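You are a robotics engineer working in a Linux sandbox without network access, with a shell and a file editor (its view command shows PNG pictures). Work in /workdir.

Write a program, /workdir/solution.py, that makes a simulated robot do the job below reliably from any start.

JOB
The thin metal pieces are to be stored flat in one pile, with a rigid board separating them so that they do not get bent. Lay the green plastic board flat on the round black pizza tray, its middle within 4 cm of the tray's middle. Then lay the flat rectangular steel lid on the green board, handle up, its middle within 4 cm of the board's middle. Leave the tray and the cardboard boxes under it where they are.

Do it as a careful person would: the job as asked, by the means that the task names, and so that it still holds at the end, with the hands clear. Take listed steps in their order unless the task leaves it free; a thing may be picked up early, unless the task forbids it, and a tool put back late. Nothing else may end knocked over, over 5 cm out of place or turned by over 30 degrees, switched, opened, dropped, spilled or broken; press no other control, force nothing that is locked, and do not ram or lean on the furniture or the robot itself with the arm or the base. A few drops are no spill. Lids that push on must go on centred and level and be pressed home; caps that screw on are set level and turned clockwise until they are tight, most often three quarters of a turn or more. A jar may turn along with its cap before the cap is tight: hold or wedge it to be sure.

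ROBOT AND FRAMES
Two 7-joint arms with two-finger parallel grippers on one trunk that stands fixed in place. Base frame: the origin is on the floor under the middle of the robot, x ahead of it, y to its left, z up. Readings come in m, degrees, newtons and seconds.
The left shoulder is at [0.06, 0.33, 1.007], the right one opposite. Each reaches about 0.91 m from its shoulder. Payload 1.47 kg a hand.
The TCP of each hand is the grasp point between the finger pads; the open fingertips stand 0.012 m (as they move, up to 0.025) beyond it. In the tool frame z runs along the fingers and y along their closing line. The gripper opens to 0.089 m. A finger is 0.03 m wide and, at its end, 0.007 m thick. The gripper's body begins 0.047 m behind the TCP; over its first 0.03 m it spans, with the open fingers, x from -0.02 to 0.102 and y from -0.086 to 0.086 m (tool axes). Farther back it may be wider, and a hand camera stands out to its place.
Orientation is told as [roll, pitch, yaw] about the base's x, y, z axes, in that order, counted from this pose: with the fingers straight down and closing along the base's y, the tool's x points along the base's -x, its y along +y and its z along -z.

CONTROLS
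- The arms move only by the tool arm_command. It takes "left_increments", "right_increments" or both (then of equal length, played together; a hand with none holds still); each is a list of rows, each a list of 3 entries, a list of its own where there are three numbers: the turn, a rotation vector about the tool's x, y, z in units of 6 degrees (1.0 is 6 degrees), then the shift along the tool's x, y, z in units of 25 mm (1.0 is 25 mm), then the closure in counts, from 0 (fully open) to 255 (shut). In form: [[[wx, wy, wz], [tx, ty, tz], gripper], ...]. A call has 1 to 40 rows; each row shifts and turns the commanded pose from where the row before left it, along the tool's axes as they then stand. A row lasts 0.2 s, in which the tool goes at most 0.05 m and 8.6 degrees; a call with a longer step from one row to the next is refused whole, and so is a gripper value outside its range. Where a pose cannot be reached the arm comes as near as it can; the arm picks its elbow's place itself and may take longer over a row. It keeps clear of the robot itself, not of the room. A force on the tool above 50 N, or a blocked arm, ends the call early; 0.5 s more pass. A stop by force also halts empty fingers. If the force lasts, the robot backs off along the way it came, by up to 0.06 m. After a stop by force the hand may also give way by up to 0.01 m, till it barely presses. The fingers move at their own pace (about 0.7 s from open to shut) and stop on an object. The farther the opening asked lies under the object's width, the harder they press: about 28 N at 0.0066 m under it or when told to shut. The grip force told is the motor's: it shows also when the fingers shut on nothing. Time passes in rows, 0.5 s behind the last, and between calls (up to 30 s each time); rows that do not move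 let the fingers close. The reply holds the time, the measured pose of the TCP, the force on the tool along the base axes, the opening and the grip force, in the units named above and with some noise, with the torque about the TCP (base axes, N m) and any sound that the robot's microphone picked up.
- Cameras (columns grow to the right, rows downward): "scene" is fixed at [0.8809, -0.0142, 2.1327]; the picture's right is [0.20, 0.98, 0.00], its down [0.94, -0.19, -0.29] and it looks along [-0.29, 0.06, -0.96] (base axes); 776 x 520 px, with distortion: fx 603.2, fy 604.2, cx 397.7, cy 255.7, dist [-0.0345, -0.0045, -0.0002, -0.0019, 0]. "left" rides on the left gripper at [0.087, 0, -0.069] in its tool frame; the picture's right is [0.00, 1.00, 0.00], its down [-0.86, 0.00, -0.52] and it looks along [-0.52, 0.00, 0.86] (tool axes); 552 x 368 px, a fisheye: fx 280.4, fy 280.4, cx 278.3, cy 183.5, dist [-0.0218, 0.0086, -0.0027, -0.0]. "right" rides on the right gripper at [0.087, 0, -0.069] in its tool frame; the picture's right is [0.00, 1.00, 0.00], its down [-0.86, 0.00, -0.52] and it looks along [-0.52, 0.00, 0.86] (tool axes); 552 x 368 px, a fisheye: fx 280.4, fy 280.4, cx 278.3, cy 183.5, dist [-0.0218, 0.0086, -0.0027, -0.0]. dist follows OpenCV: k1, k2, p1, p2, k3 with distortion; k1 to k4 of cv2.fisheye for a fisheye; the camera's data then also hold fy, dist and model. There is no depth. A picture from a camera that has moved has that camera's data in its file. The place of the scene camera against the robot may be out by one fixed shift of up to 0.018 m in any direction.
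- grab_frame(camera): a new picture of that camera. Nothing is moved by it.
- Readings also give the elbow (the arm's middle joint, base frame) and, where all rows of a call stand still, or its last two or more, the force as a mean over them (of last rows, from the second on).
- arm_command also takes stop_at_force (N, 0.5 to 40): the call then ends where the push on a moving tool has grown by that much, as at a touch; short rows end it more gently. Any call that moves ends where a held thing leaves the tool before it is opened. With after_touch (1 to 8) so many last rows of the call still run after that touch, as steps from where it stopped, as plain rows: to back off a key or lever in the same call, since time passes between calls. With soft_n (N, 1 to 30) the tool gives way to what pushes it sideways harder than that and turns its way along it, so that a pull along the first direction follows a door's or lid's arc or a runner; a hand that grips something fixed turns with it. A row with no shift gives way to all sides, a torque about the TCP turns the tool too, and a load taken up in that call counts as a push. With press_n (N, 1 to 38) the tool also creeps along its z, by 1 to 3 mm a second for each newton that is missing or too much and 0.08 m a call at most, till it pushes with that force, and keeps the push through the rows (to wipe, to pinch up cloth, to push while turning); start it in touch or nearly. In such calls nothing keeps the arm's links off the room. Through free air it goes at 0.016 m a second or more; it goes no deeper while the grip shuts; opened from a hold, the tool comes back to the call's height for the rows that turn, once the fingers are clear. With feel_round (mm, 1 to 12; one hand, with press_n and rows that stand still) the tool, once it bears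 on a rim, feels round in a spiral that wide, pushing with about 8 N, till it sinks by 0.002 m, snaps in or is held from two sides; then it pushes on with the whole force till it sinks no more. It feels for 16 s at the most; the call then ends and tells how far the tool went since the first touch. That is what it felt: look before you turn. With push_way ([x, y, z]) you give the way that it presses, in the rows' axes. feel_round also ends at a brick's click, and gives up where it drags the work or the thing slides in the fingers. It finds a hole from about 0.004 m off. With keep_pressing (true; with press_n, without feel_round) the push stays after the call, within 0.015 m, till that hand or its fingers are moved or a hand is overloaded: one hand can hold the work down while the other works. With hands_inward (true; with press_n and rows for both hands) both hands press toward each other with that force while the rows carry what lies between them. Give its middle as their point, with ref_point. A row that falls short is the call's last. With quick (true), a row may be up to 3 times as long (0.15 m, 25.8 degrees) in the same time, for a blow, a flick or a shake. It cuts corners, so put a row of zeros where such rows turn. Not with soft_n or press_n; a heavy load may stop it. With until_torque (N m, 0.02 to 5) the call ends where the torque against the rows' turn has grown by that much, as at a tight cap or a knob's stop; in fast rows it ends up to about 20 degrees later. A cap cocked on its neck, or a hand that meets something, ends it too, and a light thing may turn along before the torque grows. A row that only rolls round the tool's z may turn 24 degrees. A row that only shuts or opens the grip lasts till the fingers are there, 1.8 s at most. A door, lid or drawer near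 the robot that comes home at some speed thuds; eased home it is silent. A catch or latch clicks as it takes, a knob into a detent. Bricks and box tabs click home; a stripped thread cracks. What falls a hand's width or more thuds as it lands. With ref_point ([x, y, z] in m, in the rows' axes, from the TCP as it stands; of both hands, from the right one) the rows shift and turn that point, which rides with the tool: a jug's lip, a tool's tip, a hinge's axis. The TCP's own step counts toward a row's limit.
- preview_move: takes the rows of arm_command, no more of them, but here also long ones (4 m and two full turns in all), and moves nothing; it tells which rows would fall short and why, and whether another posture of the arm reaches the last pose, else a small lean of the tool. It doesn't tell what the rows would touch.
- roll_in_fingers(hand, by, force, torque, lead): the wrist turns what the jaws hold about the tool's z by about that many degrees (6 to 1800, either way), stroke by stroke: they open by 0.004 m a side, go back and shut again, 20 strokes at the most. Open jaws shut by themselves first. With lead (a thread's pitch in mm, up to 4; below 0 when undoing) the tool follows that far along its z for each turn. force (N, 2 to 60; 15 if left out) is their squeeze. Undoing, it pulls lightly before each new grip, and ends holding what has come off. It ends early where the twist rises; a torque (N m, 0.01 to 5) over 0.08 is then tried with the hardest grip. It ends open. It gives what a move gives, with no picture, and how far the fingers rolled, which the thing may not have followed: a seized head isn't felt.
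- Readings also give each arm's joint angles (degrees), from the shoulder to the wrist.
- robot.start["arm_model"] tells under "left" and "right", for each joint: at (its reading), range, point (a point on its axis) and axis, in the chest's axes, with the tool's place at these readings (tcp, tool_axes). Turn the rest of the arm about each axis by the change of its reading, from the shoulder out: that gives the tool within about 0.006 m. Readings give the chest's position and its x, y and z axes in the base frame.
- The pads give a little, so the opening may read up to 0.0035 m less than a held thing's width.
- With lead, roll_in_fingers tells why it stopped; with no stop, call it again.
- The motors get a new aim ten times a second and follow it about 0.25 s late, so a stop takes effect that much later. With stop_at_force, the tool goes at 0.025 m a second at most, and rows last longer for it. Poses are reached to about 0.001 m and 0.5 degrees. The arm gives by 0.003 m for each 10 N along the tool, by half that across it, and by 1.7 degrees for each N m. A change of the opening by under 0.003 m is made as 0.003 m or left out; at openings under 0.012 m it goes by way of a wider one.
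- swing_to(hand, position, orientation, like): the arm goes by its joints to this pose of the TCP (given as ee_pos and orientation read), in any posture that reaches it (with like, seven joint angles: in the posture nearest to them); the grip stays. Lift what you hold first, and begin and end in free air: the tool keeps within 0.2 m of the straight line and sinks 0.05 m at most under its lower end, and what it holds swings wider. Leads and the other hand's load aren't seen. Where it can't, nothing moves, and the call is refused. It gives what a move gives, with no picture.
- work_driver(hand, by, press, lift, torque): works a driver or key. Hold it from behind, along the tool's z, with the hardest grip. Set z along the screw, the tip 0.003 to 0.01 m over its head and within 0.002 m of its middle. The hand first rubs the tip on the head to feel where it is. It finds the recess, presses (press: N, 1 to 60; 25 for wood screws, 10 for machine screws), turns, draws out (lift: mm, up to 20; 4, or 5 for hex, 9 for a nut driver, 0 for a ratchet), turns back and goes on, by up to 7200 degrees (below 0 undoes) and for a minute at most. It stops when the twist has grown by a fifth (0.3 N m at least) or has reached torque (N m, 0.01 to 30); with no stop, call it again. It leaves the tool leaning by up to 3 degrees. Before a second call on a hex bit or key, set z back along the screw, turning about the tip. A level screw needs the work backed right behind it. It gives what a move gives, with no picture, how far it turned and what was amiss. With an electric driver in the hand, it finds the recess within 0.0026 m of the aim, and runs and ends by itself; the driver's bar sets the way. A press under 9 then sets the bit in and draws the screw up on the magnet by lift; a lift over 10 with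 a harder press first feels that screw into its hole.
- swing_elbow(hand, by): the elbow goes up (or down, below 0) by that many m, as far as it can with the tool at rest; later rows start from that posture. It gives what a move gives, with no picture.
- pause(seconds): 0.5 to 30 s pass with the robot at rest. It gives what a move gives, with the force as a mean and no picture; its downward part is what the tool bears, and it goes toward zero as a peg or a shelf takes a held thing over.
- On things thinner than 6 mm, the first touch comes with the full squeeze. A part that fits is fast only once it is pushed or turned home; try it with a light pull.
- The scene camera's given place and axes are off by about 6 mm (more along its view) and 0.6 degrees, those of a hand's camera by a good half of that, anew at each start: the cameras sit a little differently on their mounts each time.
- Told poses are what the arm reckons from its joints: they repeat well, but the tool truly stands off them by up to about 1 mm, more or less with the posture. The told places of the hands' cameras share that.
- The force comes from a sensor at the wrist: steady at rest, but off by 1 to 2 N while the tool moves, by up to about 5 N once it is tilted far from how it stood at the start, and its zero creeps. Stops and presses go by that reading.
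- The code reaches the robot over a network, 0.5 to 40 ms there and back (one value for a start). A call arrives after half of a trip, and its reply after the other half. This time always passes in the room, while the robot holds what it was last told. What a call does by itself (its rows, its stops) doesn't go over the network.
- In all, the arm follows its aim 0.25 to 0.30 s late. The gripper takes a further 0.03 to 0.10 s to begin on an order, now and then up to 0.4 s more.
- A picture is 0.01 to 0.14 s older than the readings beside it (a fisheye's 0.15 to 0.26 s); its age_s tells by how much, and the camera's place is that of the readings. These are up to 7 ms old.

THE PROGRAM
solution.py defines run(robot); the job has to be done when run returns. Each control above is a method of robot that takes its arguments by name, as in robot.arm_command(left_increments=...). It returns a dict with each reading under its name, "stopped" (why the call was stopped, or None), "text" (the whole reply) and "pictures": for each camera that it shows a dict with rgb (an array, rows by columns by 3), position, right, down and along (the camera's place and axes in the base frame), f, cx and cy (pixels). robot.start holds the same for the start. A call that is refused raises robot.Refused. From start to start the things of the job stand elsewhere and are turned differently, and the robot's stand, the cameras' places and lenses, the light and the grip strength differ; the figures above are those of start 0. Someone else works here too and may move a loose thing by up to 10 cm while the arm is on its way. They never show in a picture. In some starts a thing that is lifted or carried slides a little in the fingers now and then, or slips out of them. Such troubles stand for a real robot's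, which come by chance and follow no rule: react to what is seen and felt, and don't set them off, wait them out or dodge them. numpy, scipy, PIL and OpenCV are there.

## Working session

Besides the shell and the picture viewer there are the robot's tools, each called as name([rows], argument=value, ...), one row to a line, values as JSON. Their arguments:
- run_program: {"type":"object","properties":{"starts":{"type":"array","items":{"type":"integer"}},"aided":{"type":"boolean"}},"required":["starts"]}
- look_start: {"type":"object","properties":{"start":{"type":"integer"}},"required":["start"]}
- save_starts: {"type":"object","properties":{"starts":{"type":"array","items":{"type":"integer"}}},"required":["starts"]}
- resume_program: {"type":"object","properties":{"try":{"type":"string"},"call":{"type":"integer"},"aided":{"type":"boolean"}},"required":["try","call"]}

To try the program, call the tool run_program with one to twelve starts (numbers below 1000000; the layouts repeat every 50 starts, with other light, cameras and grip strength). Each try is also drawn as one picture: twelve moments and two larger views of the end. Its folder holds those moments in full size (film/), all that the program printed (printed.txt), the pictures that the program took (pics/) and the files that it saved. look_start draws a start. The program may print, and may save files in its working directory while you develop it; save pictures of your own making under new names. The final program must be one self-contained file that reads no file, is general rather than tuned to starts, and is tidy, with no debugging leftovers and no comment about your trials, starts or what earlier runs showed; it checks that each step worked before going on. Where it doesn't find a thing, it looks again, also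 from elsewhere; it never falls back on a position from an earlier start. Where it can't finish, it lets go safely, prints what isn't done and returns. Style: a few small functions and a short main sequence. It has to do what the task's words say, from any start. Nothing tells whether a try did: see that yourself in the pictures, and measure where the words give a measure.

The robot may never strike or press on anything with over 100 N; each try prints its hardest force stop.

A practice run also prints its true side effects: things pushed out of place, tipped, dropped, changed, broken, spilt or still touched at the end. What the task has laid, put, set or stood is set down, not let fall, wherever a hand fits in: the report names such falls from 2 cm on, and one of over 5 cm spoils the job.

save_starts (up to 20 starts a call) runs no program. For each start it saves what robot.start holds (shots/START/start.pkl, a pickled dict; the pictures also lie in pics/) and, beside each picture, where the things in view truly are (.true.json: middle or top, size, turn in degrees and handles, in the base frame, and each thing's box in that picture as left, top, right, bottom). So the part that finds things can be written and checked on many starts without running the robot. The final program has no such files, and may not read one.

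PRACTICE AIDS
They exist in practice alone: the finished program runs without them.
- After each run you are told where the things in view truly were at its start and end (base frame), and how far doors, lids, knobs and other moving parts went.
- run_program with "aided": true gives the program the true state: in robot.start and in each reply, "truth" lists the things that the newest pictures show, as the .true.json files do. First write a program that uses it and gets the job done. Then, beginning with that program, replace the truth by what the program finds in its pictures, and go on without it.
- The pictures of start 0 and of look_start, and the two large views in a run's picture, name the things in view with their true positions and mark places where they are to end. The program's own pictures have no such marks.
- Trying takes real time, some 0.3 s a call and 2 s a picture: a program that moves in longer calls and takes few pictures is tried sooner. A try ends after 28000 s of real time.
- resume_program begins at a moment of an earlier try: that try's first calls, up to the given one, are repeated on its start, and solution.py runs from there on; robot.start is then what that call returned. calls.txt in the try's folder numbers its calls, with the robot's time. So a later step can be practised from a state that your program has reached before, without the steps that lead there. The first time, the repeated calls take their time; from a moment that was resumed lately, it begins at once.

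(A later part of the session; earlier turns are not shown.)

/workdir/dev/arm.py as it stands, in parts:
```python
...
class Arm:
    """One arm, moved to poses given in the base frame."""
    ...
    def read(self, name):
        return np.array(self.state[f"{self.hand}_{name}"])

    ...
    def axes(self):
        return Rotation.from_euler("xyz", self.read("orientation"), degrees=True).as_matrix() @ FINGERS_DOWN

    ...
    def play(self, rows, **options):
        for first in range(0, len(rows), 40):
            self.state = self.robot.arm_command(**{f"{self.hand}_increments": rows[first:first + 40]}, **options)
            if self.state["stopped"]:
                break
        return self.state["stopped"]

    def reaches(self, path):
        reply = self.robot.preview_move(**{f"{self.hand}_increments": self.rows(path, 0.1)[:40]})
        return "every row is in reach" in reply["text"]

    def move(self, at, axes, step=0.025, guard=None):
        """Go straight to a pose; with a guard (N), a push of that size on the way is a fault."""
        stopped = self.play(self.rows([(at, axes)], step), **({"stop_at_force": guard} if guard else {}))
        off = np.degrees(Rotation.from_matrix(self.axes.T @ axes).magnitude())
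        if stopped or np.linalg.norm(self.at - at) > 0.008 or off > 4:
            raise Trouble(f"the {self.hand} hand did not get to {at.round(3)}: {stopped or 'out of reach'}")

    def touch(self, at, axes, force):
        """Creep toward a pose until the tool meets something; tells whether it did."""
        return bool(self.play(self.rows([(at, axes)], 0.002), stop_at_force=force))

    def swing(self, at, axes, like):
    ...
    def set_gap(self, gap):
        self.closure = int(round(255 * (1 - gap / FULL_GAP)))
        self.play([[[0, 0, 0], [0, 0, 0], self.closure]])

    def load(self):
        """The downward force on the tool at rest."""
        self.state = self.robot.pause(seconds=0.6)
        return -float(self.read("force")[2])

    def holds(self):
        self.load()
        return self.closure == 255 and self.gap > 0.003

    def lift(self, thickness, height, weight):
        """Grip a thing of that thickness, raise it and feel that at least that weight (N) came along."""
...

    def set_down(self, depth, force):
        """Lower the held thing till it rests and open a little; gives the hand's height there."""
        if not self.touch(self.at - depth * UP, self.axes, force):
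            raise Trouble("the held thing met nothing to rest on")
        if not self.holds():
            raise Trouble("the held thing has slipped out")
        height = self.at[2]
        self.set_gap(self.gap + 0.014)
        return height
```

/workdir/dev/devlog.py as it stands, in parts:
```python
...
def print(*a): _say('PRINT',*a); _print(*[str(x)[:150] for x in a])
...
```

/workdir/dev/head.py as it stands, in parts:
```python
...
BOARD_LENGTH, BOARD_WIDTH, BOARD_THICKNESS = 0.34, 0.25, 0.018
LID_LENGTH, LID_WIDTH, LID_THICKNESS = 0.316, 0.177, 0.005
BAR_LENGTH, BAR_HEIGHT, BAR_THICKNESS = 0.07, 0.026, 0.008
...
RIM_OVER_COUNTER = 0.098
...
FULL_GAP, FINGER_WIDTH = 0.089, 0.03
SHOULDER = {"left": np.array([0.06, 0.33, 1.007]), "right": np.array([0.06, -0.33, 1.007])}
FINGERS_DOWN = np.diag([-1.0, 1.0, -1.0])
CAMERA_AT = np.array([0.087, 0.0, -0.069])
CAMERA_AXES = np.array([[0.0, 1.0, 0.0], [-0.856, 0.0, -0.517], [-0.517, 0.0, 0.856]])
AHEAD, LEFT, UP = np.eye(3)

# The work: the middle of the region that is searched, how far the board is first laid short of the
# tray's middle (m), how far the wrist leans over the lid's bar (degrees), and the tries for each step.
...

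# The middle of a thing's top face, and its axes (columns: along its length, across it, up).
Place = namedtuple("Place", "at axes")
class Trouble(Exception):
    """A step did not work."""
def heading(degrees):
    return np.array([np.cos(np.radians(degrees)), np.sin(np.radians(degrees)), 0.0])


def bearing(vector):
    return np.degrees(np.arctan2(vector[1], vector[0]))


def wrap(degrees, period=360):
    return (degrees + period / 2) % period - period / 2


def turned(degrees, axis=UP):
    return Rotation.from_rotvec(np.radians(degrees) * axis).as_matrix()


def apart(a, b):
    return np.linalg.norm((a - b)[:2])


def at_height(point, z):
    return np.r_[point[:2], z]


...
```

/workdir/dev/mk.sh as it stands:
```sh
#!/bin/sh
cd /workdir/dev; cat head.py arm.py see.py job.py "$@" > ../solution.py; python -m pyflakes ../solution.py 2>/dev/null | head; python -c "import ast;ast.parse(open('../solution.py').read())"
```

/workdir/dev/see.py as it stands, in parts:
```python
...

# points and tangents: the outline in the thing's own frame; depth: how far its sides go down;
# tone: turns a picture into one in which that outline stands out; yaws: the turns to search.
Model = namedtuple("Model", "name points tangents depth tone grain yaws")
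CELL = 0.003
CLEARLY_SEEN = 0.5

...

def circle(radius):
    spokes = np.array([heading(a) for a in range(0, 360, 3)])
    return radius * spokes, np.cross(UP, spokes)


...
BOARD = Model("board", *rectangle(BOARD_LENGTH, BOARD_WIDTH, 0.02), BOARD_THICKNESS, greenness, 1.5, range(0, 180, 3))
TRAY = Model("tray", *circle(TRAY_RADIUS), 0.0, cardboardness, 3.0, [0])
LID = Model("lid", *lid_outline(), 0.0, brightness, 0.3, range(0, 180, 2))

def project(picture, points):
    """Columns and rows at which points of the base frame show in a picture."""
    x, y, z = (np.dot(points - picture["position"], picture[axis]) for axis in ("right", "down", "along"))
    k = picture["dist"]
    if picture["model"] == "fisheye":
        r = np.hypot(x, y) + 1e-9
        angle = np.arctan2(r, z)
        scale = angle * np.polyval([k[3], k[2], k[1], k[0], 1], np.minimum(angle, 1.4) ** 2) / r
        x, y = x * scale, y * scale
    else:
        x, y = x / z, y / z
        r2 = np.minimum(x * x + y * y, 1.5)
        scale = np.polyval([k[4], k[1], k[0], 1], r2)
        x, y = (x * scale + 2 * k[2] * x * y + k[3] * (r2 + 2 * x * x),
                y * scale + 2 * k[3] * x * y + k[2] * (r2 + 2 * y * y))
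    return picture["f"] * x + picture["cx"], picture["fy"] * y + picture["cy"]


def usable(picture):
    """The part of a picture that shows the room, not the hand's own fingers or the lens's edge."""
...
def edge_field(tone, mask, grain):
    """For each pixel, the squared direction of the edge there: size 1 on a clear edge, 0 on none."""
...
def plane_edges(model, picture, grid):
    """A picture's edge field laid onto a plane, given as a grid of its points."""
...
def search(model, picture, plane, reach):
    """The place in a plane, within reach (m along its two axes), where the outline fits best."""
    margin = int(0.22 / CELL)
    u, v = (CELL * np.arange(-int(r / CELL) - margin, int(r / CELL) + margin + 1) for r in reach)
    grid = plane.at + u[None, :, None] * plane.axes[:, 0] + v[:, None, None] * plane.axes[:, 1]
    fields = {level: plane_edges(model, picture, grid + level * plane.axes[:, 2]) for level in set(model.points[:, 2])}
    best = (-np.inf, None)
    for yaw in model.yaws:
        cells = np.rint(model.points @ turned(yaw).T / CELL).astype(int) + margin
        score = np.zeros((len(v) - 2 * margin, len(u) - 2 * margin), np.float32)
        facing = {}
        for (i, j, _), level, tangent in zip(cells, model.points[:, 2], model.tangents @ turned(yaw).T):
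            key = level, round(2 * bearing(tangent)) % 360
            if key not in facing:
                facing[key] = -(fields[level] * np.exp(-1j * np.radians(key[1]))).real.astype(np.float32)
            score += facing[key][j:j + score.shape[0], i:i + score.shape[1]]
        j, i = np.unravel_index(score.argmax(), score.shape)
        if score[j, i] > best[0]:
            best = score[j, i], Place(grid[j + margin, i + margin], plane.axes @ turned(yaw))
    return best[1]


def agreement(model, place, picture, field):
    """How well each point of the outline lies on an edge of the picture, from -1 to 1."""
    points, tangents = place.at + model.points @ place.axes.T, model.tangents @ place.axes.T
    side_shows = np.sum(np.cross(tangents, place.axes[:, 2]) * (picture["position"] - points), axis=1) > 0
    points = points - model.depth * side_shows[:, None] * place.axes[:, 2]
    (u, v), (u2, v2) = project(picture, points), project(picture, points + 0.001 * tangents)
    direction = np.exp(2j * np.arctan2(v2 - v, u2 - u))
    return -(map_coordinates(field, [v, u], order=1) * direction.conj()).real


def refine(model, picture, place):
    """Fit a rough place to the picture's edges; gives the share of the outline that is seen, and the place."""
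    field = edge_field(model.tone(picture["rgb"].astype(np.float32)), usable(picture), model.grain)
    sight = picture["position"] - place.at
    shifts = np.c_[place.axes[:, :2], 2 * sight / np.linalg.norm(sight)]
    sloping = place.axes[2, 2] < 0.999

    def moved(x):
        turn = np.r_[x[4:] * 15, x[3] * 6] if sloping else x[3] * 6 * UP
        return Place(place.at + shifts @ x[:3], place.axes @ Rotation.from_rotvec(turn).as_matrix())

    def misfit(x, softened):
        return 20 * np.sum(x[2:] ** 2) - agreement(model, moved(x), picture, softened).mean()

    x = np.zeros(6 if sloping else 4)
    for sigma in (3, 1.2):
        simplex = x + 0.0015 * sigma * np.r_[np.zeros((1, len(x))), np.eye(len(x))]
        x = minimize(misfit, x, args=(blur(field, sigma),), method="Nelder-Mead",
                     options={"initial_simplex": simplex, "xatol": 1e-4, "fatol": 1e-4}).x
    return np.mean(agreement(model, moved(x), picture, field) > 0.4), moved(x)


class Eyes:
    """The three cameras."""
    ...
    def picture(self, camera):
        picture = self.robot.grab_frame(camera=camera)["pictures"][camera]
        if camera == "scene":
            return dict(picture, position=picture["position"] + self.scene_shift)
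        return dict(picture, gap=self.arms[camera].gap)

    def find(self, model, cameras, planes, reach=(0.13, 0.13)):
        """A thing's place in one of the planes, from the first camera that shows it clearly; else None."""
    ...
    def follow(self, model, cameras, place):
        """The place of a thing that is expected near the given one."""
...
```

```bash
cd /workdir; cat > dev/lg.py <<'E'
import sys,re
d,a,b=sys.argv[1],float(sys.argv[2]),float(sys.argv[3]); t=0
for l in open(f'/workdir/runs/{d}/log.txt'):
    m=re.match(r'\s+(arm_c|pause|swing) ([\d.]+)',l)
    if m: t=float(m[2])
    if a<=t<=b:
        l=re.sub(r' M \[.*?\]','',l.strip()); l=re.sub(r' q \[.*?\]','',l); l=re.sub(r'stopped in row (\d+) \(\w+ hand\): ',r'STOP\1 ',l).replace(', ',' ').replace('the force on the tool changed by as much as','F')
        print(l[:135])
E
python dev/lg.py 013_start52 66 135; echo; python dev/lg.py 013_start60 68 84
```

```text
swing 66.2 r [0.5469 -0.4299 1.1862] F [0.4 0.1 -0.3] gap 0.0886
swing 68.9 r [0.5537 -0.3997 1.1446] F [0.4 0.2 -0.3] gap 0.0886
arm_c 70.1 r [0.5537 -0.3998 1.1445] F [0.4 0.2 -0.4] gap 0.0448
arm_c 71.7 r [0.5855 -0.4009 1.0413] F [0.2 0.4 0.3] gap 0.0448
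see#21 right lid 0.58 [0.639 -0.406 0.886] yaw -90 tilt 0 err [1 -6 1] -0.6 true [0.638 -0.4 0.898] tilt 0
arm_c 73.3 r [0.6199 -0.4063 0.9583] F [0.3 0.2 0.0] gap 0.0448
preview every row is in reach
arm_c 77.8 r [0.6345 -0.4069 0.9234] F [0.7 0.2 -0.2] gap 0.0448
arm_c 78.5 r [0.6327 -0.4071 0.9254] F [0.7 0.1 0.3] gap 0.0448
arm_c 79.5 r [0.6325 -0.4066 0.9257] F [0.5 0.1 -0.2] gap 0.0157
arm_c 81.0 r [0.6352 -0.4068 0.9224] F [0.6 0.2 -0.1] gap 0.0157 STOP5 F was asked; the commanded
arm_c 81.9 r [0.6343 -0.4069 0.9247] F [0.4 0.3 -0.1] gap 0.0157
pause 83.1 r [0.6342 -0.4069 0.9246] F [0.5 0.3 -0.1] gap 0.0157
arm_c 84.0 r [0.6342 -0.4069 0.9246] F [0.3 0.2 -0.3] gap 0.0
PRINT carry_lid: the fingers closed to 0.0000 m not to 0.008 m
pause 85.2 r [0.6342 -0.4069 0.9246] F [0.2 0.1 -0.3] gap 0.0
arm_c 89.2 r [0.5522 -0.4081 1.135] F [0.6 0.3 -0.4] gap 0.0
see#22 left board 0.88 [0.728 -0.059 0.984] yaw 90 tilt 0 err [4 -1 -11] -0.0 true [0.724 -0.058 0.986] tilt 0
arm_c 90.7 r [0.5523 -0.4079 1.1346] F [0.5 0.2 -0.2] gap 0.0889
swing 93.3 r [0.5472 -0.4292 1.1869] F [0.5 0.3 -0.2] gap 0.0889
swing 95.8 r [0.5534 -0.4673 1.1442] F [0.2 -0.1 0.3] gap 0.0889
arm_c 97.0 r [0.5535 -0.4669 1.1445] F [0.6 0.4 -0.3] gap 0.0451
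arm_c 98.6 r [0.6036 -0.4665 1.041] F [0.6 0.2 0.2] gap 0.0451
see#28 right lid 0.56 [0.653 -0.473 0.885] yaw 89 tilt 0 err [-3 -6 0] -0.9 true [0.656 -0.467 0.898] tilt 1
arm_c 100.3 r [0.6344 -0.4727 0.9575] F [0.6 0.5 0.1] gap 0.0451
preview every row is in reach
arm_c 104.7 r [0.6489 -0.4727 0.9226] F [0.7 0.2 -0.2] gap 0.0451
arm_c 105.5 r [0.6479 -0.4733 0.9251] F [0.6 0.3 -0.2] gap 0.0451
arm_c 106.7 r [0.6475 -0.4726 0.9251] F [0.6 0.4 -0.2] gap 0.0161
arm_c 109.1 r [0.6533 -0.4731 0.9129] F [0.4 0.2 0.0] gap 0.0161 STOP9 F was asked; the commanded
arm_c 109.9 r [0.6521 -0.4733 0.9149] F [0.6 0.4 -0.4] gap 0.0161
pause 111.0 r [0.6523 -0.4733 0.9149] F [0.7 0.4 -0.4] gap 0.0161
arm_c 112.0 r [0.6525 -0.4732 0.9153] F [1.4 0.6 0.3] gap 0.0077
arm_c 113.4 r [0.6529 -0.4728 0.9305] F [0.8 0.4 -0.2] gap 0.008
pause 114.5 r [0.6528 -0.4728 0.9304] F [1.3 0.0 1.2] gap 0.008
PRINT carry_lid: nothing came up with the hand
pause 115.6 r [0.6528 -0.4728 0.9304] F [1.4 -0.2 1.5] gap 0.008
arm_c 116.9 r [0.6528 -0.4727 0.9304] F [1.0 0.2 0.9] gap 0.008 STOP3 F was asked; the commanded
pause 118.0 r [0.6529 -0.4727 0.9304] F [0.4 0.6 0.1] gap 0.008
arm_c 119.0 r [0.6528 -0.4727 0.9303] F [0.5 0.3 -0.2] gap 0.0224
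arm_c 123.0 r [0.5521 -0.4723 1.1351] F [0.5 0.6 -0.1] gap 0.0224
see#29 left board 0.89 [0.728 -0.059 0.984] yaw 90 tilt 0 err [4 -1 -11] -0.0 true [0.724 -0.058 0.986] tilt 0
arm_c 124.6 r [0.5525 -0.4726 1.1346] F [0.6 0.3 -0.2] gap 0.0889
swing 127.0 r [0.5471 -0.429 1.1871] F [0.9 0.2 -0.1] gap 0.0889
swing 129.6 r [0.5541 -0.4663 1.1444] F [0.7 0.2 -0.1] gap 0.0889
arm_c 130.8 r [0.554 -0.4662 1.1445] F [0.7 0.3 -0.2] gap 0.0448
arm_c 132.3 r [0.6077 -0.4643 1.0418] F [0.7 0.3 0.2] gap 0.0448
see#35 right lid 0.56 [0.657 -0.472 0.885] yaw 88 tilt 0 err [-4 -6 0] -1.2 true [0.661 -0.466 0.898] tilt 1
arm_c 134.0 r [0.6385 -0.4721 0.9563] F [1.2 0.3 0.2] gap 0.0448
preview every row is in reach

arm_c 69.6 r [0.541 -0.3543 1.0407] F [-0.2 0.1 0.8] gap 0.0449
see#21 right lid 0.60 [0.558 -0.299 0.883] yaw 1 tilt 0 err [0 4 -2] 1.2 true [0.558 -0.303 0.898] tilt 0
arm_c 71.2 r [0.5579 -0.318 0.9553] F [-0.6 0.3 1.0] gap 0.0449
preview every row is in reach
arm_c 75.5 r [0.5577 -0.3031 0.9203] F [-0.4 0.1 0.7] gap 0.0449
arm_c 76.3 r [0.558 -0.3043 0.9234] F [-0.3 0.0 0.4] gap 0.0449
arm_c 77.6 r [0.558 -0.3042 0.9233] F [-0.3 0.1 0.5] gap 0.0156
arm_c 79.8 r [0.5576 -0.2997 0.9122] F [-0.6 0.3 1.6] gap 0.0156 STOP8 F was asked; the commanded
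arm_c 80.5 r [0.558 -0.3003 0.9141] F [-0.2 0.3 0.8] gap 0.0156
pause 81.7 r [0.5578 -0.3003 0.9141] F [-0.3 0.3 0.8] gap 0.0156
arm_c 82.6 r [0.5577 -0.3003 0.9141] F [-0.5 0.4 0.5] gap 0.0
PRINT carry_lid: the fingers closed to 0.0000 m not to 0.008 m
pause 83.7 r [0.5578 -0.3002 0.9141] F [-0.4 0.3 0.6] gap 0.0
```

```bash
cd /workdir; cat > dev/tr.py <<'E'
import pickle,sys
for d in sys.argv[1:]:
    L=pickle.load(open(f'/workdir/runs/{d}/log.pkl','rb')); last={}
    print(d)
    for i,e in enumerate(L):
        for t in e['truth'] or []:
            if t['name'] in('pan lid','prep board','pizza tray'):
                v=(t['centre'],t['yaw'],t['tilt']); o=last.get(t['name'])
                if o is None or max(abs(a-b) for a,b in zip(v[0],o[0]))>.004 or abs(v[1]-o[1])>2:
                    if o is not None or t['name']=='pan lid': print('  ',i,e['t'],e['cam'],t['name'],*v)
                    last[t['name']]=v
E
python dev/tr.py 013_start52 013_start55 013_start56 013_start60 | grep -v board; python dev/lg.py 013_start55 82 125 | grep -v pause
```

```text
013_start52
   0 None scene pan lid [0.638, -0.4, 0.898] 1.0 0
   22 None left pan lid [0.656, -0.467, 0.898] 0.0 1
   29 None left pan lid [0.661, -0.466, 0.898] -1.0 1
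   36 None scene pan lid [0.731, -0.053, 1.013] -1.0 1
013_start55
   0 None scene pan lid [0.572, -0.378, 0.898] -9.0 0
   22 None left pan lid [0.582, -0.383, 0.898] -10.0 1
   29 None left pan lid [0.67, -0.431, 0.898] -10.0 0
   36 None scene pan lid [0.679, -0.012, 1.013] 0.0 0
013_start56
   0 None scene pan lid [0.585, -0.486, 0.898] -165.0 0
   22 None left pan lid [0.59, -0.486, 0.898] -166.0 1
   29 None left pan lid [0.594, -0.488, 0.898] -166.0 1
   36 None scene pan lid [0.688, -0.101, 1.013] -179.0 1
013_start60
   0 None scene pan lid [0.558, -0.303, 0.898] -90.0 0
   22 None left pan lid [0.579, -0.386, 0.898] -90.0 1
   29 None scene pan lid [0.625, -0.014, 1.013] 0.0 0
arm_c 82.9 r [0.5726 -0.3735 0.9153] F [0.8 0.6 -0.1] gap 0.0077
arm_c 84.3 r [0.5721 -0.3739 0.9305] F [0.3 0.6 -2.0] gap 0.0077
arm_c 86.2 r [0.5732 -0.3773 0.9311] F [0.5 0.9 -2.3] gap 0.0077
arm_c 87.6 r [0.5717 -0.3765 0.9808] F [0.4 0.4 -0.4] gap 0.0 STOP5 the held thing left the tool; the commanded pose is now the measure
PRINT carry_lid: the right hand did not get to [ 0.572 -0.377  1.061]: STOP5 the held thing left the tool; the commanded pose is now th
arm_c 91.9 r [0.5014 -0.3728 1.1354] F [0.5 0.3 -0.3] gap 0.0
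see#22 left board 0.75 [0.673 -0.01 0.983] yaw -89 tilt 0 err [2 -8 -12] 0.7 true [0.671 -0.002 0.986] tilt 0
arm_c 93.7 r [0.5016 -0.3728 1.1354] F [0.5 0.4 -0.1] gap 0.0888
swing 96.4 r [0.4947 -0.3836 1.189] F [0.7 0.3 0.0] gap 0.0888
swing 99.2 r [0.5012 -0.3827 1.1456] F [0.4 0.5 0.0] gap 0.0888
arm_c 100.4 r [0.5011 -0.3829 1.1445] F [0.6 0.3 0.1] gap 0.0451
arm_c 102.0 r [0.5301 -0.3733 1.0411] F [0.4 0.4 0.0] gap 0.0451
see#28 right lid 0.56 [0.581 -0.383 0.887] yaw 81 tilt 0 err [-1 0 2] 0.5 true [0.582 -0.383 0.898] tilt 1
arm_c 103.7 r [0.5626 -0.3801 0.9598] F [0.9 0.5 0.5] gap 0.0451
preview every row is in reach
arm_c 108.3 r [0.5766 -0.3827 0.9249] F [0.0 0.5 0.1] gap 0.0451
arm_c 109.1 r [0.5756 -0.3823 0.9271] F [0.6 0.3 -0.3] gap 0.0451
arm_c 110.3 r [0.5755 -0.3823 0.9271] F [0.6 0.2 -0.1] gap 0.0163
arm_c 113.3 r [0.5844 -0.3834 0.9085] F [0.4 0.5 0.0] gap 0.016 STOP12 F was asked; the commanded
arm_c 114.0 r [0.5831 -0.384 0.9107] F [0.5 0.7 0.0] gap 0.0163
arm_c 116.1 r [0.5831 -0.384 0.9106] F [0.2 0.3 -0.1] gap 0.0
PRINT carry_lid: the fingers closed to 0.0000 m not to 0.008 m
arm_c 121.0 r [0.502 -0.379 1.1351] F [0.4 0.5 -0.3] gap 0.0
see#29 left board 0.73 [0.673 -0.01 0.984] yaw -89 tilt 0 err [2 -8 -11] 0.7 true [0.671 -0.002 0.986] tilt 0
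arm_c 122.6 r [0.5021 -0.379 1.1353] F [0.4 0.4 -0.3] gap 0.0888
```

```bash
cd /workdir; python - <<'E'
import pickle,glob
from PIL import Image
ims=[]
for d in ['50','53','55','60','69','78']:
    L=pickle.load(open(f'runs/013_start{d}/log.pkl','rb'))
    for tag,cam in (('over','right'),('hover','right'),('hover','scene')):
        e=[e for e in L if e.get('tag')==tag and e['cam']==cam][0]; ims.append(Image.fromarray(e['pic']['rgb']).resize((450,300),Image.LANCZOS))
M=Image.new('RGB',(450*3,300*6))
for i,im in enumerate(ims): M.paste(im,(450*(i%3),300*(i//3)))
M.save('pics/v.png')
E
```

```text
(no output)
```

View /workdir/pics/v.png

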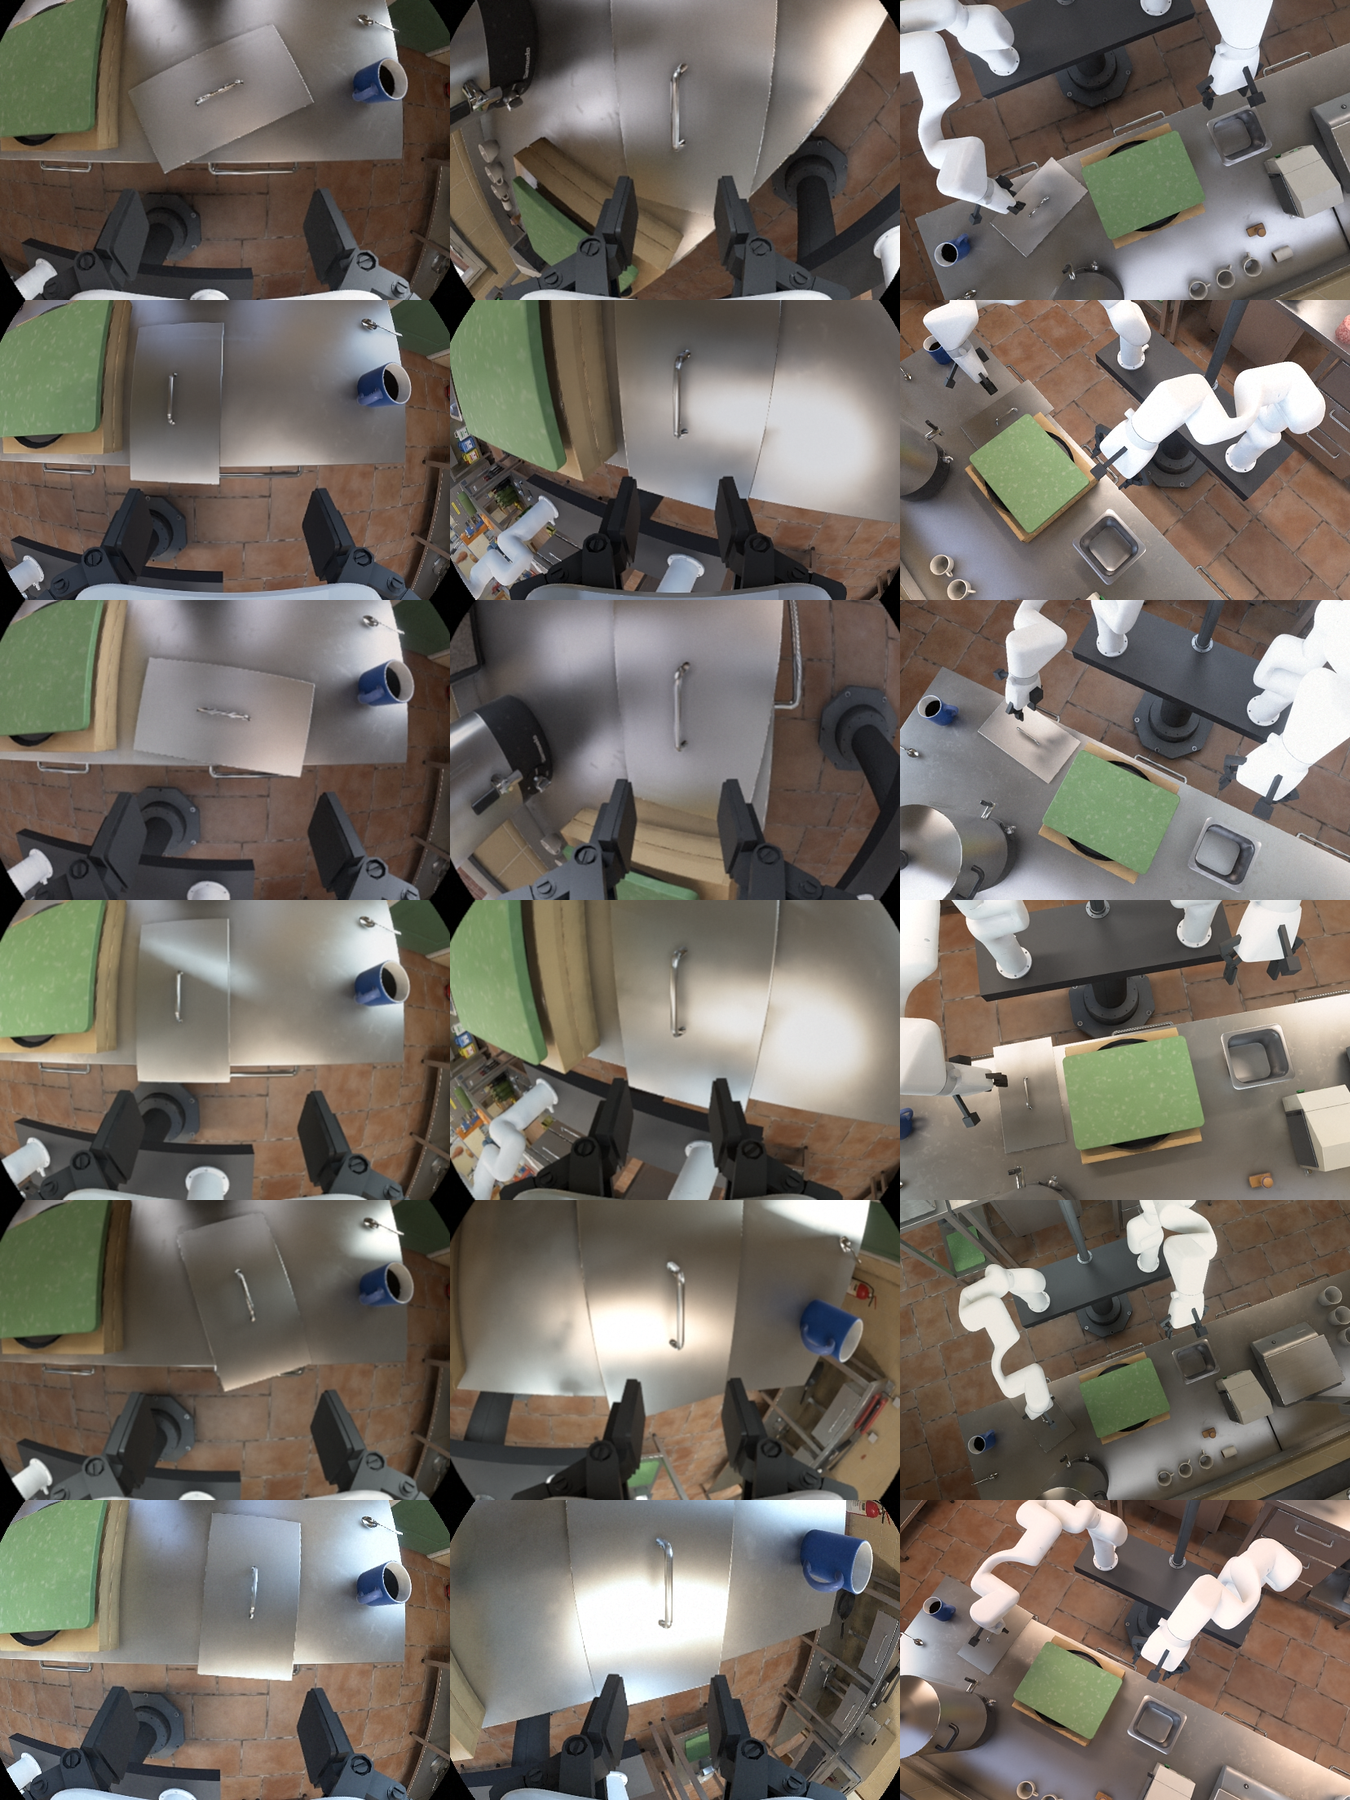

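```bash
cd /workdir/dev; python - <<'E'
s=open('see.py').read()
s=s.replace('''# points and tangents: the outline in the thing's own frame; depth: how far its sides go down;
# tone: turns a picture into one in which that outline stands out; yaws: the turns to search.
Model = namedtuple("Model", "name points tangents depth tone grain yaws")
''','''# points and tangents: the outline in the thing's own frame; depth: how far its sides go down;
# tone: turns a picture into one in which that outline stands out; grain: the faintest edge there;
# yaws: the turns to search; plain: points of the top face that show no edge.
Model = namedtuple("Model", "name points tangents depth tone grain yaws plain", defaults=[np.zeros((0, 3))])
''')
s=s.replace('''def circle(radius):''','''def lid_face():
    points = [[x, y, 0] for x in np.linspace(-0.135, 0.135, 15) for y in np.linspace(-0.065, 0.065, 7)]
    return np.array([p for p in points if abs(p[0]) > 0.07 or abs(p[1]) > 0.04])


def circle(radius):''')
s=s.replace("range(0, 180, 2))","range(0, 180, 2), lid_face())")
s=s.replace('''    best = (-np.inf, None)
    for yaw in model.yaws:
        cells = np.rint(model.points @ turned(yaw).T / CELL).astype(int) + margin
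        score = np.zeros((len(v) - 2 * margin, len(u) - 2 * margin), np.float32)
        facing = {}
        for (i, j, _), level, tangent in zip(cells, model.points[:, 2], model.tangents @ turned(yaw).T):
            key = level, round(2 * bearing(tangent)) % 360
            if key not in facing:
                facing[key] = -(fields[level] * np.exp(-1j * np.radians(key[1]))).real.astype(np.float32)
            score += facing[key][j:j + score.shape[0], i:i + score.shape[1]]
''','''    clutter, best = abs(fields[0]).astype(np.float32), (-np.inf, None)

    def under(field, point):
        i, j = np.rint(point[:2] / CELL).astype(int) + margin
        return field[j:j + len(v) - 2 * margin, i:i + len(u) - 2 * margin]

    for yaw in model.yaws:
        score, facing = -sum(under(clutter, point) for point in model.plain @ turned(yaw).T), {}
        for point, tangent in zip(model.points @ turned(yaw).T, model.tangents @ turned(yaw).T):
            key = point[2], round(2 * bearing(tangent)) % 360
            if key not in facing:
                facing[key] = -(fields[key[0]] * np.exp(-1j * np.radians(key[1]))).real.astype(np.float32)
            score += under(facing[key], point)
''')
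s=s.replace("fields = {level: plane_edges(model, picture, grid + level * plane.axes[:, 2]) for level in set(model.points[:, 2])}","fields = {z: plane_edges(model, picture, grid + z * plane.axes[:, 2]) for z in set(model.points[:, 2])}")
open('see.py','w').write(s)
E
cat > t3.py <<'E'
import pickle,glob,sys,time
exec(open('head.py').read()+open('see.py').read())
def parts(pic,p):
    f=edge_field(LID.tone(pic['rgb'].astype(np.float32)),usable(pic),LID.grain); a=agreement(LID,p,pic,f); bar=LID.points[:,2]>0
    u,v=project(pic,p.at+LID.plain@p.axes.T); cl=map_coordinates(abs(f),[v,u],order=1)
    return (a[~bar]>.4).mean(),(a[bar]>.4).mean(),(cl>.4).mean(),a.mean()
rows=[]
for d in sorted(glob.glob('../runs/013_*')):
    L=pickle.load(open(d+'/log.pkl','rb')); done=set()
    for e in L:
        if 'tag' not in e or (e['tag'],e['cam']) in done or e['tag']=='first': continue
        done.add((e['tag'],e['cam']))
        pic=dict(e['pic'],gap=e['gap'],position=e['pic']['position']+e['shift']); t=[t for t in e['truth'] if t['name']=='pan lid']
        if not t: continue
        c=np.array(t[0]['centre'])-[0,0,.013]; y=t[0]['yaw']+90; tray=e['tray'][0]; board=e['board'][0]
        for name,pl,reach in (('counter',tray+[-.05,-.42,-.093],(.16,.22)),('board',board+[-.03,0,.005],(.13,.18))):
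            p=search(LID,pic,level(pl),reach); q,p=refine(LID,pic,p); er=(p.at-c)*1000; a=wrap(bearing(p.axes[:,0])-y,180)
            exp=(name=='board')==(e['tag']=='end'); ok=np.hypot(*er[:2])<25 and abs(a)<5
            rows.append((e['tag'],e['cam'],'true' if ok else 'MISS' if exp else 'false',d[-2:],*parts(pic,p),*er,a))
import itertools
rows.sort(key=lambda r:r[:3])
np.set_printoptions(precision=2,suppress=True,linewidth=160)
for k,g in itertools.groupby(rows,key=lambda r:r[:3]):
    g=list(g); A=np.array([r[4:] for r in g]); conf=np.minimum(A[:,0],A[:,1])-A[:,2]
    print(k,len(g),'min',A[:,:4].min(0),'max',A[:,:4].max(0),'conf',conf.min().round(2),conf.max().round(2),abs(A[:,4:]).max(0).round() if k[2]=='true' else [r[3] for r in g] if k[2]=='MISS' else '')
E
time python t3.py
```

```text
Traceback (most recent call last):
  File "/workdir/dev/t3.py", line 17, in <module>
    p=search(LID,pic,level(pl),reach); q,p=refine(LID,pic,p); er=(p.at-c)*1000; a=wrap(bearing(p.axes[:,0])-y,180)
  File "<string>", line 192, in search
KeyError: np.float64(0.025999999999999995)

real	0m0.453s
user	0m0.540s
sys	0m0.068s
```

```bash
cd /workdir/dev; python - <<'E'
s=open('see.py').read()
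s=s.replace('''        for point, tangent in zip(model.points @ turned(yaw).T, model.tangents @ turned(yaw).T):
            key = point[2], round(2 * bearing(tangent)) % 360
            if key not in facing:
                facing[key] = -(fields[key[0]] * np.exp(-1j * np.radians(key[1]))).real.astype(np.float32)
            score += under(facing[key], point)
''','''        for z, point, tangent in zip(model.points[:, 2], model.points @ turned(yaw).T, model.tangents @ turned(yaw).T):
            angle = round(2 * bearing(tangent)) % 360
            if (z, angle) not in facing:
                facing[z, angle] = -(fields[z] * np.exp(-1j * np.radians(angle))).real.astype(np.float32)
            score += under(facing[z, angle], point)
''')
open('see.py','w').write(s)
E
time python t3.py
```

```text
('end', 'left', 'false') 12 min [0.13 0.   0.14 0.24] max [0.56 1.   0.52 0.43] conf -0.31 0.13 
('end', 'left', 'true') 12 min [0.77 0.72 0.   0.69] max [0.95 1.   0.04 0.84] conf 0.72 0.94 [ 6.  6. 15.  1.]
('end', 'scene', 'false') 12 min [0.4  0.   0.   0.24] max [0.5  0.   0.05 0.36] conf -0.05 0.0 
('end', 'scene', 'true') 12 min [0.91 0.58 0.   0.74] max [1.   1.   0.   0.89] conf 0.58 0.97 [10.  6. 13.  1.]
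('hover', 'right', 'false') 12 min [0.02 0.   0.   0.02] max [0.5  0.   0.21 0.34] conf -0.21 0.0 
('hover', 'right', 'true') 12 min [0.42 0.89 0.   0.46] max [0.51 1.   0.01 0.55] conf 0.41 0.51 [ 8.  7. 11.  1.]
('hover', 'scene', 'MISS') 1 min [0.48 0.78 0.52 0.41] max [0.48 0.78 0.52 0.41] conf -0.05 -0.05 ['69']
('hover', 'scene', 'false') 12 min [0.23 0.   0.1  0.31] max [0.66 1.   0.33 0.48] conf -0.33 0.31 
('hover', 'scene', 'true') 11 min [0.59 0.19 0.   0.46] max [0.98 1.   0.35 0.83] conf -0.09 0.83 [ 9. 21. 32.  2.]
('over', 'right', 'false') 12 min [0.4  0.   0.07 0.28] max [0.44 0.08 0.19 0.33] conf -0.18 -0.02 
('over', 'right', 'true') 12 min [0.73 0.61 0.   0.69] max [1.   1.   0.04 0.9 ] conf 0.61 0.94 [ 8.  6. 13.  1.]
('over', 'scene', 'false') 12 min [0.23 0.   0.1  0.32] max [0.66 1.   0.38 0.47] conf -0.33 0.27 
('over', 'scene', 'true') 12 min [0.56 0.5  0.   0.51] max [0.99 1.   0.19 0.9 ] conf 0.42 0.99 [10. 18. 30.  2.]
real	0m43.241s
user	0m42.958s
sys	0m0.452s
```

```bash
cd /workdir/dev; python - <<'E'
s=open('see.py').read()
s=s.replace('''def agreement(model, place, picture, field):''','''def sample(image, picture, place, points):
    """An image's values where points, given in a thing's own frame, show in the picture."""
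    return map_coordinates(image, project(picture, place.at + points @ place.axes.T)[::-1], order=1)


def agreement(model, place, picture, field):''')
s=s.replace('''def refine(model, picture, place):
    """Fit a rough place to the picture's edges; gives the share of the outline that is seen, and the place."""''','''def clearness(model, place, picture, field):
    """The share of the outline in view that shows (of a handle too), less the share of the face that is not plain."""
    shows = agreement(model, place, picture, field) > 0.4
    in_view = sample(usable(picture), picture, place, model.points) > 0.5
    parts = [model.points[:, 2] == z for z in set(model.points[:, 2])]
    share = min(shows[part].sum() / max(in_view[part].sum(), 0.6 * part.sum()) for part in parts)
    return share - np.sum(sample(abs(field), picture, place, model.plain) > 0.4) / max(len(model.plain), 1)


def refine(model, picture, place):
    """Fit a rough place to the picture's edges; gives how clearly the thing shows there, and the place."""''')
s=s.replace("return np.mean(agreement(model, moved(x), picture, field) > 0.4), moved(x)","return clearness(model, moved(x), picture, field), moved(x)")
s=s.replace("CLEARLY_SEEN = 0.5","CLEARLY_SEEN = 0.45")
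open('see.py','w').write(s)

a=open('arm.py').read()
i=a.index('    def set_down')
a=a[:i]+'''    def set_down(self, depth, force):
        """Lower the held thing till it rests, then open a little; tells whether it was set down so."""
        rests = self.touch(self.at - depth * UP, self.axes, force) and self.holds()
        if rests:
            self.set_gap(self.gap + 0.014)
        return rests


'''
open('arm.py','w').write(a)
E
cat > job.py <<'E'
# ---------------------------------------------------------------- poses of the hands

def viewing(spot, aside):
    """The pose in which a hand's camera, on the hand's far side, looks down from over a spot and a little aside."""
    along = np.array([-0.02, aside, -0.4]) / np.linalg.norm([0.02, aside, 0.4])
    right = np.cross(along, AHEAD) / np.linalg.norm(np.cross(along, AHEAD))
    axes = Rotation.from_matrix(np.c_[right, np.cross(along, right), along] @ CAMERA_AXES).as_matrix()
    return spot + 0.4 * UP - axes @ CAMERA_AT, axes


def board_grip(board):
    """Fingers level, one over and one under the board's near edge, pointing at its middle."""
    fingers = heading(np.degrees(np.arcsin(np.clip((board.at[1] - 0.23) / 0.37, 0, 0.42))))
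    inside = np.array([BOARD_LENGTH, BOARD_WIDTH]) / 2 - 0.015
    back = np.min(inside / (abs(fingers @ board.axes[:, :2]) + 1e-9))
    return board.at - back * fingers - BOARD_THICKNESS / 2 * UP, np.c_[np.cross(UP, fingers), UP, fingers]


def bar_grip(lid, toward, side):
    """Fingers across the lid's bar, the wrist leaning for reach toward a heading, the camera to one side."""
    across, up = lid.axes[:, 1] * np.sign(lid.axes[:, 1] @ heading(toward)), lid.axes[:, 2]
    fingers = -across * np.sin(np.radians(LEAN)) - up * np.cos(np.radians(LEAN))
    camera = side * np.cross(up, across)
    return lid.at + BAR_HEIGHT * up, np.c_[camera, np.cross(fingers, camera), fingers]


def reach_aside(place, length, width):
    """How far a rectangle reaches from its middle to the left and right."""
    return abs(place.axes[1, :2]) @ [length / 2, width / 2]


def check_unmoved(model, before, after):
    turn = wrap(bearing(after.axes[:, 0]) - bearing(before.axes[:, 0]), 180)
    if apart(before.at, after.at) > 0.025 or abs(turn) > 10:
        raise Trouble(f"the {model.name} has moved")
    return after


# ---------------------------------------------------------------- the job

class Job:
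    """The left hand holds its camera over the work; the right hand does the work."""

    def __init__(self, robot):
        self.left, self.arm = Arm(robot, "left"), Arm(robot, "right")
        self.robot, self.eyes = robot, Eyes(robot, [self.left, self.arm])
        self.board = self.tray = None
        self.pile_top = WORK_AREA[2]

    def look_for(self, model, planes, reach, viewpoints):
        """Search with a hand's camera from one viewpoint after the other, and with the other cameras too."""
        for arm, spot in viewpoints:
            arm.swing(*viewing(spot, 0), [bearing(spot - SHOULDER[arm.hand]), -20, 0, 100, 0, 80, 0])
            found = self.eyes.find(model, [arm.hand, "scene"], planes, reach)
            if found:
                return found
        raise Trouble(f"the {model.name} is not to be seen")

    def survey(self):
        """Find board and tray, and bring the scene camera into line with the left hand's."""
        area = [level(WORK_AREA)], (0.25, 0.7)
        viewpoints = [(arm, WORK_AREA + [-0.12, y, 0]) for arm, y in ((self.arm, -0.3), (self.left, 0.35), (self.left, 0.15))]
        tray, board = (self.eyes.find(model, ["scene"], *area) or self.look_for(model, *area, viewpoints)
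                       for model in (TRAY, BOARD))
        spot = np.array([tray.at[0] - 0.1, 0.8 * board.at[1] + 0.2 * tray.at[1], board.at[2]])
        self.left.swing(*viewing(spot, -0.07), [-10, -25, 0, 95, 15, 80, 0])
        self.tray = self.eyes.follow(TRAY, ["left", "scene"], tray)
        self.board = self.eyes.follow(BOARD, ["left", "scene"], board)
        self.pile_top = self.board.at[2]
        from_above = self.eyes.find(TRAY, ["scene"], [self.tray], (0.04, 0.04))
        if from_above:
            self.eyes.scene_shift += self.tray.at - from_above.at

    def see_board(self):
        self.board = self.eyes.follow(BOARD, ["left", "scene"], self.board)
        return self.board

    def let_go(self):
        """Set down what is still held, and draw the hand back and up."""
        arm, clear = self.arm, self.pile_top + 0.14
        if arm.holds():
            arm.set_down(0.2, 5)
        if arm.at[2] < clear - 0.02:
            back = arm.at - 0.06 * arm.axes[:, 2]
            arm.play(arm.rows([(back, arm.axes), (np.array([min(back[0], 0.5), back[1], clear]), arm.axes)], 0.015))

    def take_board(self):
        """Reach round the board's near edge, feel for its top, grip it and lift it."""
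        arm = self.arm
        at, axes = board_grip(self.see_board())
        front = at - 0.06 * axes[:, 2]
        arm.swing(front + 0.12 * UP, axes, [63, 20, 11, 110, -115, 65, 45])
        arm.set_gap(0.07)
        check_unmoved(BOARD, self.board, self.see_board())
        arm.move(front, axes)
        at, axes = board_grip(check_unmoved(BOARD, self.board, self.see_board()))
        arm.move(at_height(at, front[2]), axes, guard=8)
        if not arm.touch(arm.at - 0.055 * UP, axes, 4):
            raise Trouble("the upper finger does not meet the board")
        arm.move(at_height(at, arm.at[2] + (arm.gap - BOARD_THICKNESS) / 2), axes, step=0.01)
        arm.lift(BOARD_THICKNESS, 0.025, 4)

    def carry_board(self):
        """Lay the board on the tray, its near edge standing out so that the lower finger has room."""
        arm = self.arm
        self.take_board()
        if apart(self.board.at, self.tray.at) > 0.3:
            self.tray = self.eyes.follow(TRAY, ["left", "scene"], self.tray)
        goal = self.tray.at - OVERHANG * AHEAD
        for _ in range(2):
            board = self.see_board()
            square = turned(wrap(90 - bearing(board.axes[:, 0]), 180))
            arm.move(at_height(goal + square @ (arm.at - board.at), arm.at[2]), square @ arm.axes, step=0.012)
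            self.board = Place(at_height(goal, board.at[2]), square @ board.axes)
        if not arm.set_down(0.05, 6):
            raise Trouble("the board was not set down on the tray")
        self.pile_top = arm.at[2] + BOARD_THICKNESS / 2
        self.let_go()
        self.board = Place(goal + BOARD_THICKNESS * UP, self.board.axes)
        if apart(self.see_board().at, goal) > 0.02:
            raise Trouble("the board does not lie where it was set down")

    def push_board(self):
        """Slide the board to the tray's middle with both fingertips."""
        arm, axes = self.arm, turned(180) @ FINGERS_DOWN
        board = self.see_board()
        if self.tray.at[0] - board.at[0] > 0.01:
            edge = at_height(board.at - (BOARD_WIDTH + FINGER_WIDTH) / 2 * AHEAD, self.pile_top + 0.002)
            arm.swing(edge - 0.03 * AHEAD + 0.14 * UP, axes, [40, 0, 0, 100, 0, 90, 35])
            arm.set_gap(FULL_GAP)
            check_unmoved(BOARD, board, self.see_board())
            arm.move(edge - 0.03 * AHEAD, axes)
            arm.move(edge + at_height(self.tray.at - board.at, 0), axes, step=0.005, guard=15)
            arm.move(arm.at - 0.02 * AHEAD, axes)
            self.let_go()
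        if apart(self.see_board().at, self.tray.at) > 0.025:
            raise Trouble("the board is off the tray's middle")

    def find_lid(self):
        """The lid lies on the counter or, after a slip, on the board or against its edge."""
        board = self.see_board()
        counter = self.tray.at + [-0.05, -0.42, LID_THICKNESS - RIM_OVER_COUNTER]
        edge = board.at + [-0.05, -reach_aside(board, BOARD_LENGTH, BOARD_WIDTH), LID_THICKNESS]
        planes = [level(counter), level(board.at + LID_THICKNESS * UP)]
        planes += [Place(edge, turned(slope, AHEAD)) for slope in (23, 31, 41, 53)]
        viewpoints = [(self.arm, counter + [x, y, 0.01]) for x, y in ((-0.08, 0.07), (-0.1, 0.22), (-0.04, -0.05))]
        self.arm.set_gap(FULL_GAP)
        return self.look_for(LID, planes, (0.16, 0.2), viewpoints)

    def close_in(self, lid, toward, side):
        """Bring the fingers over the lid's bar, looking again on the way; gives the lid's place."""
        arm, lane = self.arm, [self.tray.at[0] - LANE, np.inf, np.inf]
        at, axes = bar_grip(lid, toward, side)
        way = bearing(at - SHOULDER["right"])
        ready = np.array([min(self.tray.at[0] - 0.17, 0.52), at[1], max(self.pile_top + 0.15, at[2] + 0.1)])
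        arm.swing(ready, axes, [way, 0, 0, 90, 0, 85, way + 90 * side + 180 - toward])
        arm.set_gap(0.045)
        arm.move(np.minimum(at - 0.14 * axes[:, 2], lane), axes)
        lid = self.eyes.follow(LID, ["right", "scene"], lid)
        at, axes = bar_grip(lid, toward, side)
        arm.move(at - 0.08 * axes[:, 2], axes)
        return check_unmoved(LID, lid, self.eyes.follow(LID, ["right", "scene"], lid))

    def lid_route(self, lid, at, axes, side):
        """From the grip to just over the board's middle: up clear of the pile, then in from its near side."""
        low = at + 0.015 * UP
        if lid.at[2] < self.pile_top - 0.09:
            room = reach_aside(self.board, BOARD_LENGTH, BOARD_WIDTH) + reach_aside(lid, LID_LENGTH, LID_WIDTH)
            low = np.minimum(low, [self.tray.at[0] - LANE, self.board.at[1] - room - 0.01, np.inf]) - 0.02 * LEFT
        high = self.pile_top + LID_THICKNESS + BAR_HEIGHT + 0.035
        raised = bar_grip(Place(low, turned(bearing(axes[:, 0]))), bearing(-axes[:, 2]), side)[1]
        goal, goal_axes = bar_grip(self.board, 180, side)
        return [(low, axes), (at_height(low, high), raised), (np.array([low[0], goal[1], high]), goal_axes),
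                (at_height(goal, high), goal_axes)]

    def take_lid(self):
        """Feel down till the fingertips meet the lid, grip its bar and lift it; gives the route to the board."""
        arm, lid = self.arm, self.find_lid()
        toward = 200 if self.board.at[1] - lid.at[1] < 0.31 else 180 + bearing(lid.at - SHOULDER["right"])
        toward += wrap(bearing(lid.axes[:, 1]) - toward, 180)
        side = 1 if toward > 135 else -1
        lid = self.close_in(lid, toward, side)
        at, axes = bar_grip(lid, toward, side)
        fingers = axes[:, 2]
        arm.move(at - 0.05 * fingers, axes)
        if not arm.reaches([(at, axes)] + self.lid_route(lid, at, axes, side)):
            raise Trouble("the lid cannot be carried to the board in this grip")
        arm.touch(at - 0.012 * fingers, axes, 3)
        arm.move(arm.at - 0.003 * fingers, axes)
        arm.set_gap(0.016)
        arm.touch(at + 0.025 * fingers, axes, 3)
        arm.move(arm.at + 0.002 * lid.axes[:, 2], axes)
        route = self.lid_route(lid, arm.at, axes, side)
        arm.lift(BAR_THICKNESS, 0.015, 1.2)
        return route

    def carry_lid(self):
        """Lay the lid on the middle of the board, their long sides in line."""
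        for pose in self.take_lid():
            self.arm.move(*pose, step=0.012)
        if not self.arm.set_down(0.06, 4):
            raise Trouble("the lid was not set down on the board")
        self.let_go()
        lid = self.eyes.follow(LID, ["left", "scene"], Place(self.board.at + LID_THICKNESS * UP, self.board.axes))
        if apart(lid.at, self.see_board().at) > 0.025:
            raise Trouble("the lid is off the board's middle")

    def attempt(self, step):
        """Do a step, beginning it anew from a clear hand when something goes wrong."""
        for tries_left in reversed(range(TRIES)):
            try:
                return step()
            except (Trouble, self.robot.Refused) as trouble:
                print(f"{step.__name__}: {trouble}")
                self.let_go()
                if not tries_left:
                    raise


def run(robot):
    job = Job(robot)
    steps = [job.survey, job.carry_board, job.push_board, job.carry_lid]
    try:
        while steps:
            job.attempt(steps[0])
            steps.pop(0)
        print("The board lies on the tray and the lid on the board.")
    except (Trouble, robot.Refused) as trouble:
        print(f"Not done: {', '.join(step.__name__ for step in steps)} ({trouble})")
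E
python - <<'E'
h=open('/workdir/dev/head.py').read()
i=h.index('# The work:'); j=h.index('# The middle of a thing')
h=h[:i]+'''# The way of working.
WORK_AREA = np.array([0.65, 0.0, 0.99])  # the middle of the region that is searched first
OVERHANG = 0.075  # the board is laid this far short of the tray's middle, then pushed home
LANE = 0.08  # the lid travels at least this far short of it, clear of what stands behind
LEAN = 22  # degrees that the wrist leans over the lid's bar
TRIES = 8

'''+h[j:]
open('/workdir/dev/head.py','w').write(h)
E
cat > drop.py <<'E'

# dev: let the lid go on the way, once, at a y offset from the board picked by the start
_take=Job.take_lid; _n=[0]
def _t(self):
    r=_take(self); _n[0]+=1
    if _n[0]==1:
        dy=_DROP[int(self.robot.start['right_ee_pos'][0]*1e4)%len(_DROP)]
        self.arm.move(*r[0],step=.012); self.arm.move(*r[1],step=.012)
        f=float(np.clip((self.board.at[1]+dy-r[1][0][1])/(r[2][0][1]-r[1][0][1]),0,1))
        R=r[1][1]@Rotation.from_rotvec(f*Rotation.from_matrix(r[1][1].T@r[2][1]).as_rotvec()).as_matrix()
        self.arm.move(r[1][0]+f*(r[2][0]-r[1][0]),R,step=.012); self.arm.set_gap(.04); self.arm.load()
        raise Trouble(f'dev drop at {dy}')
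    return r
Job.take_lid=_t
_DROP=[-.29,-.25,-.22,-.19,-.15]
E
./mk.sh devlog.py drop.py
```

```text
(no output)
```

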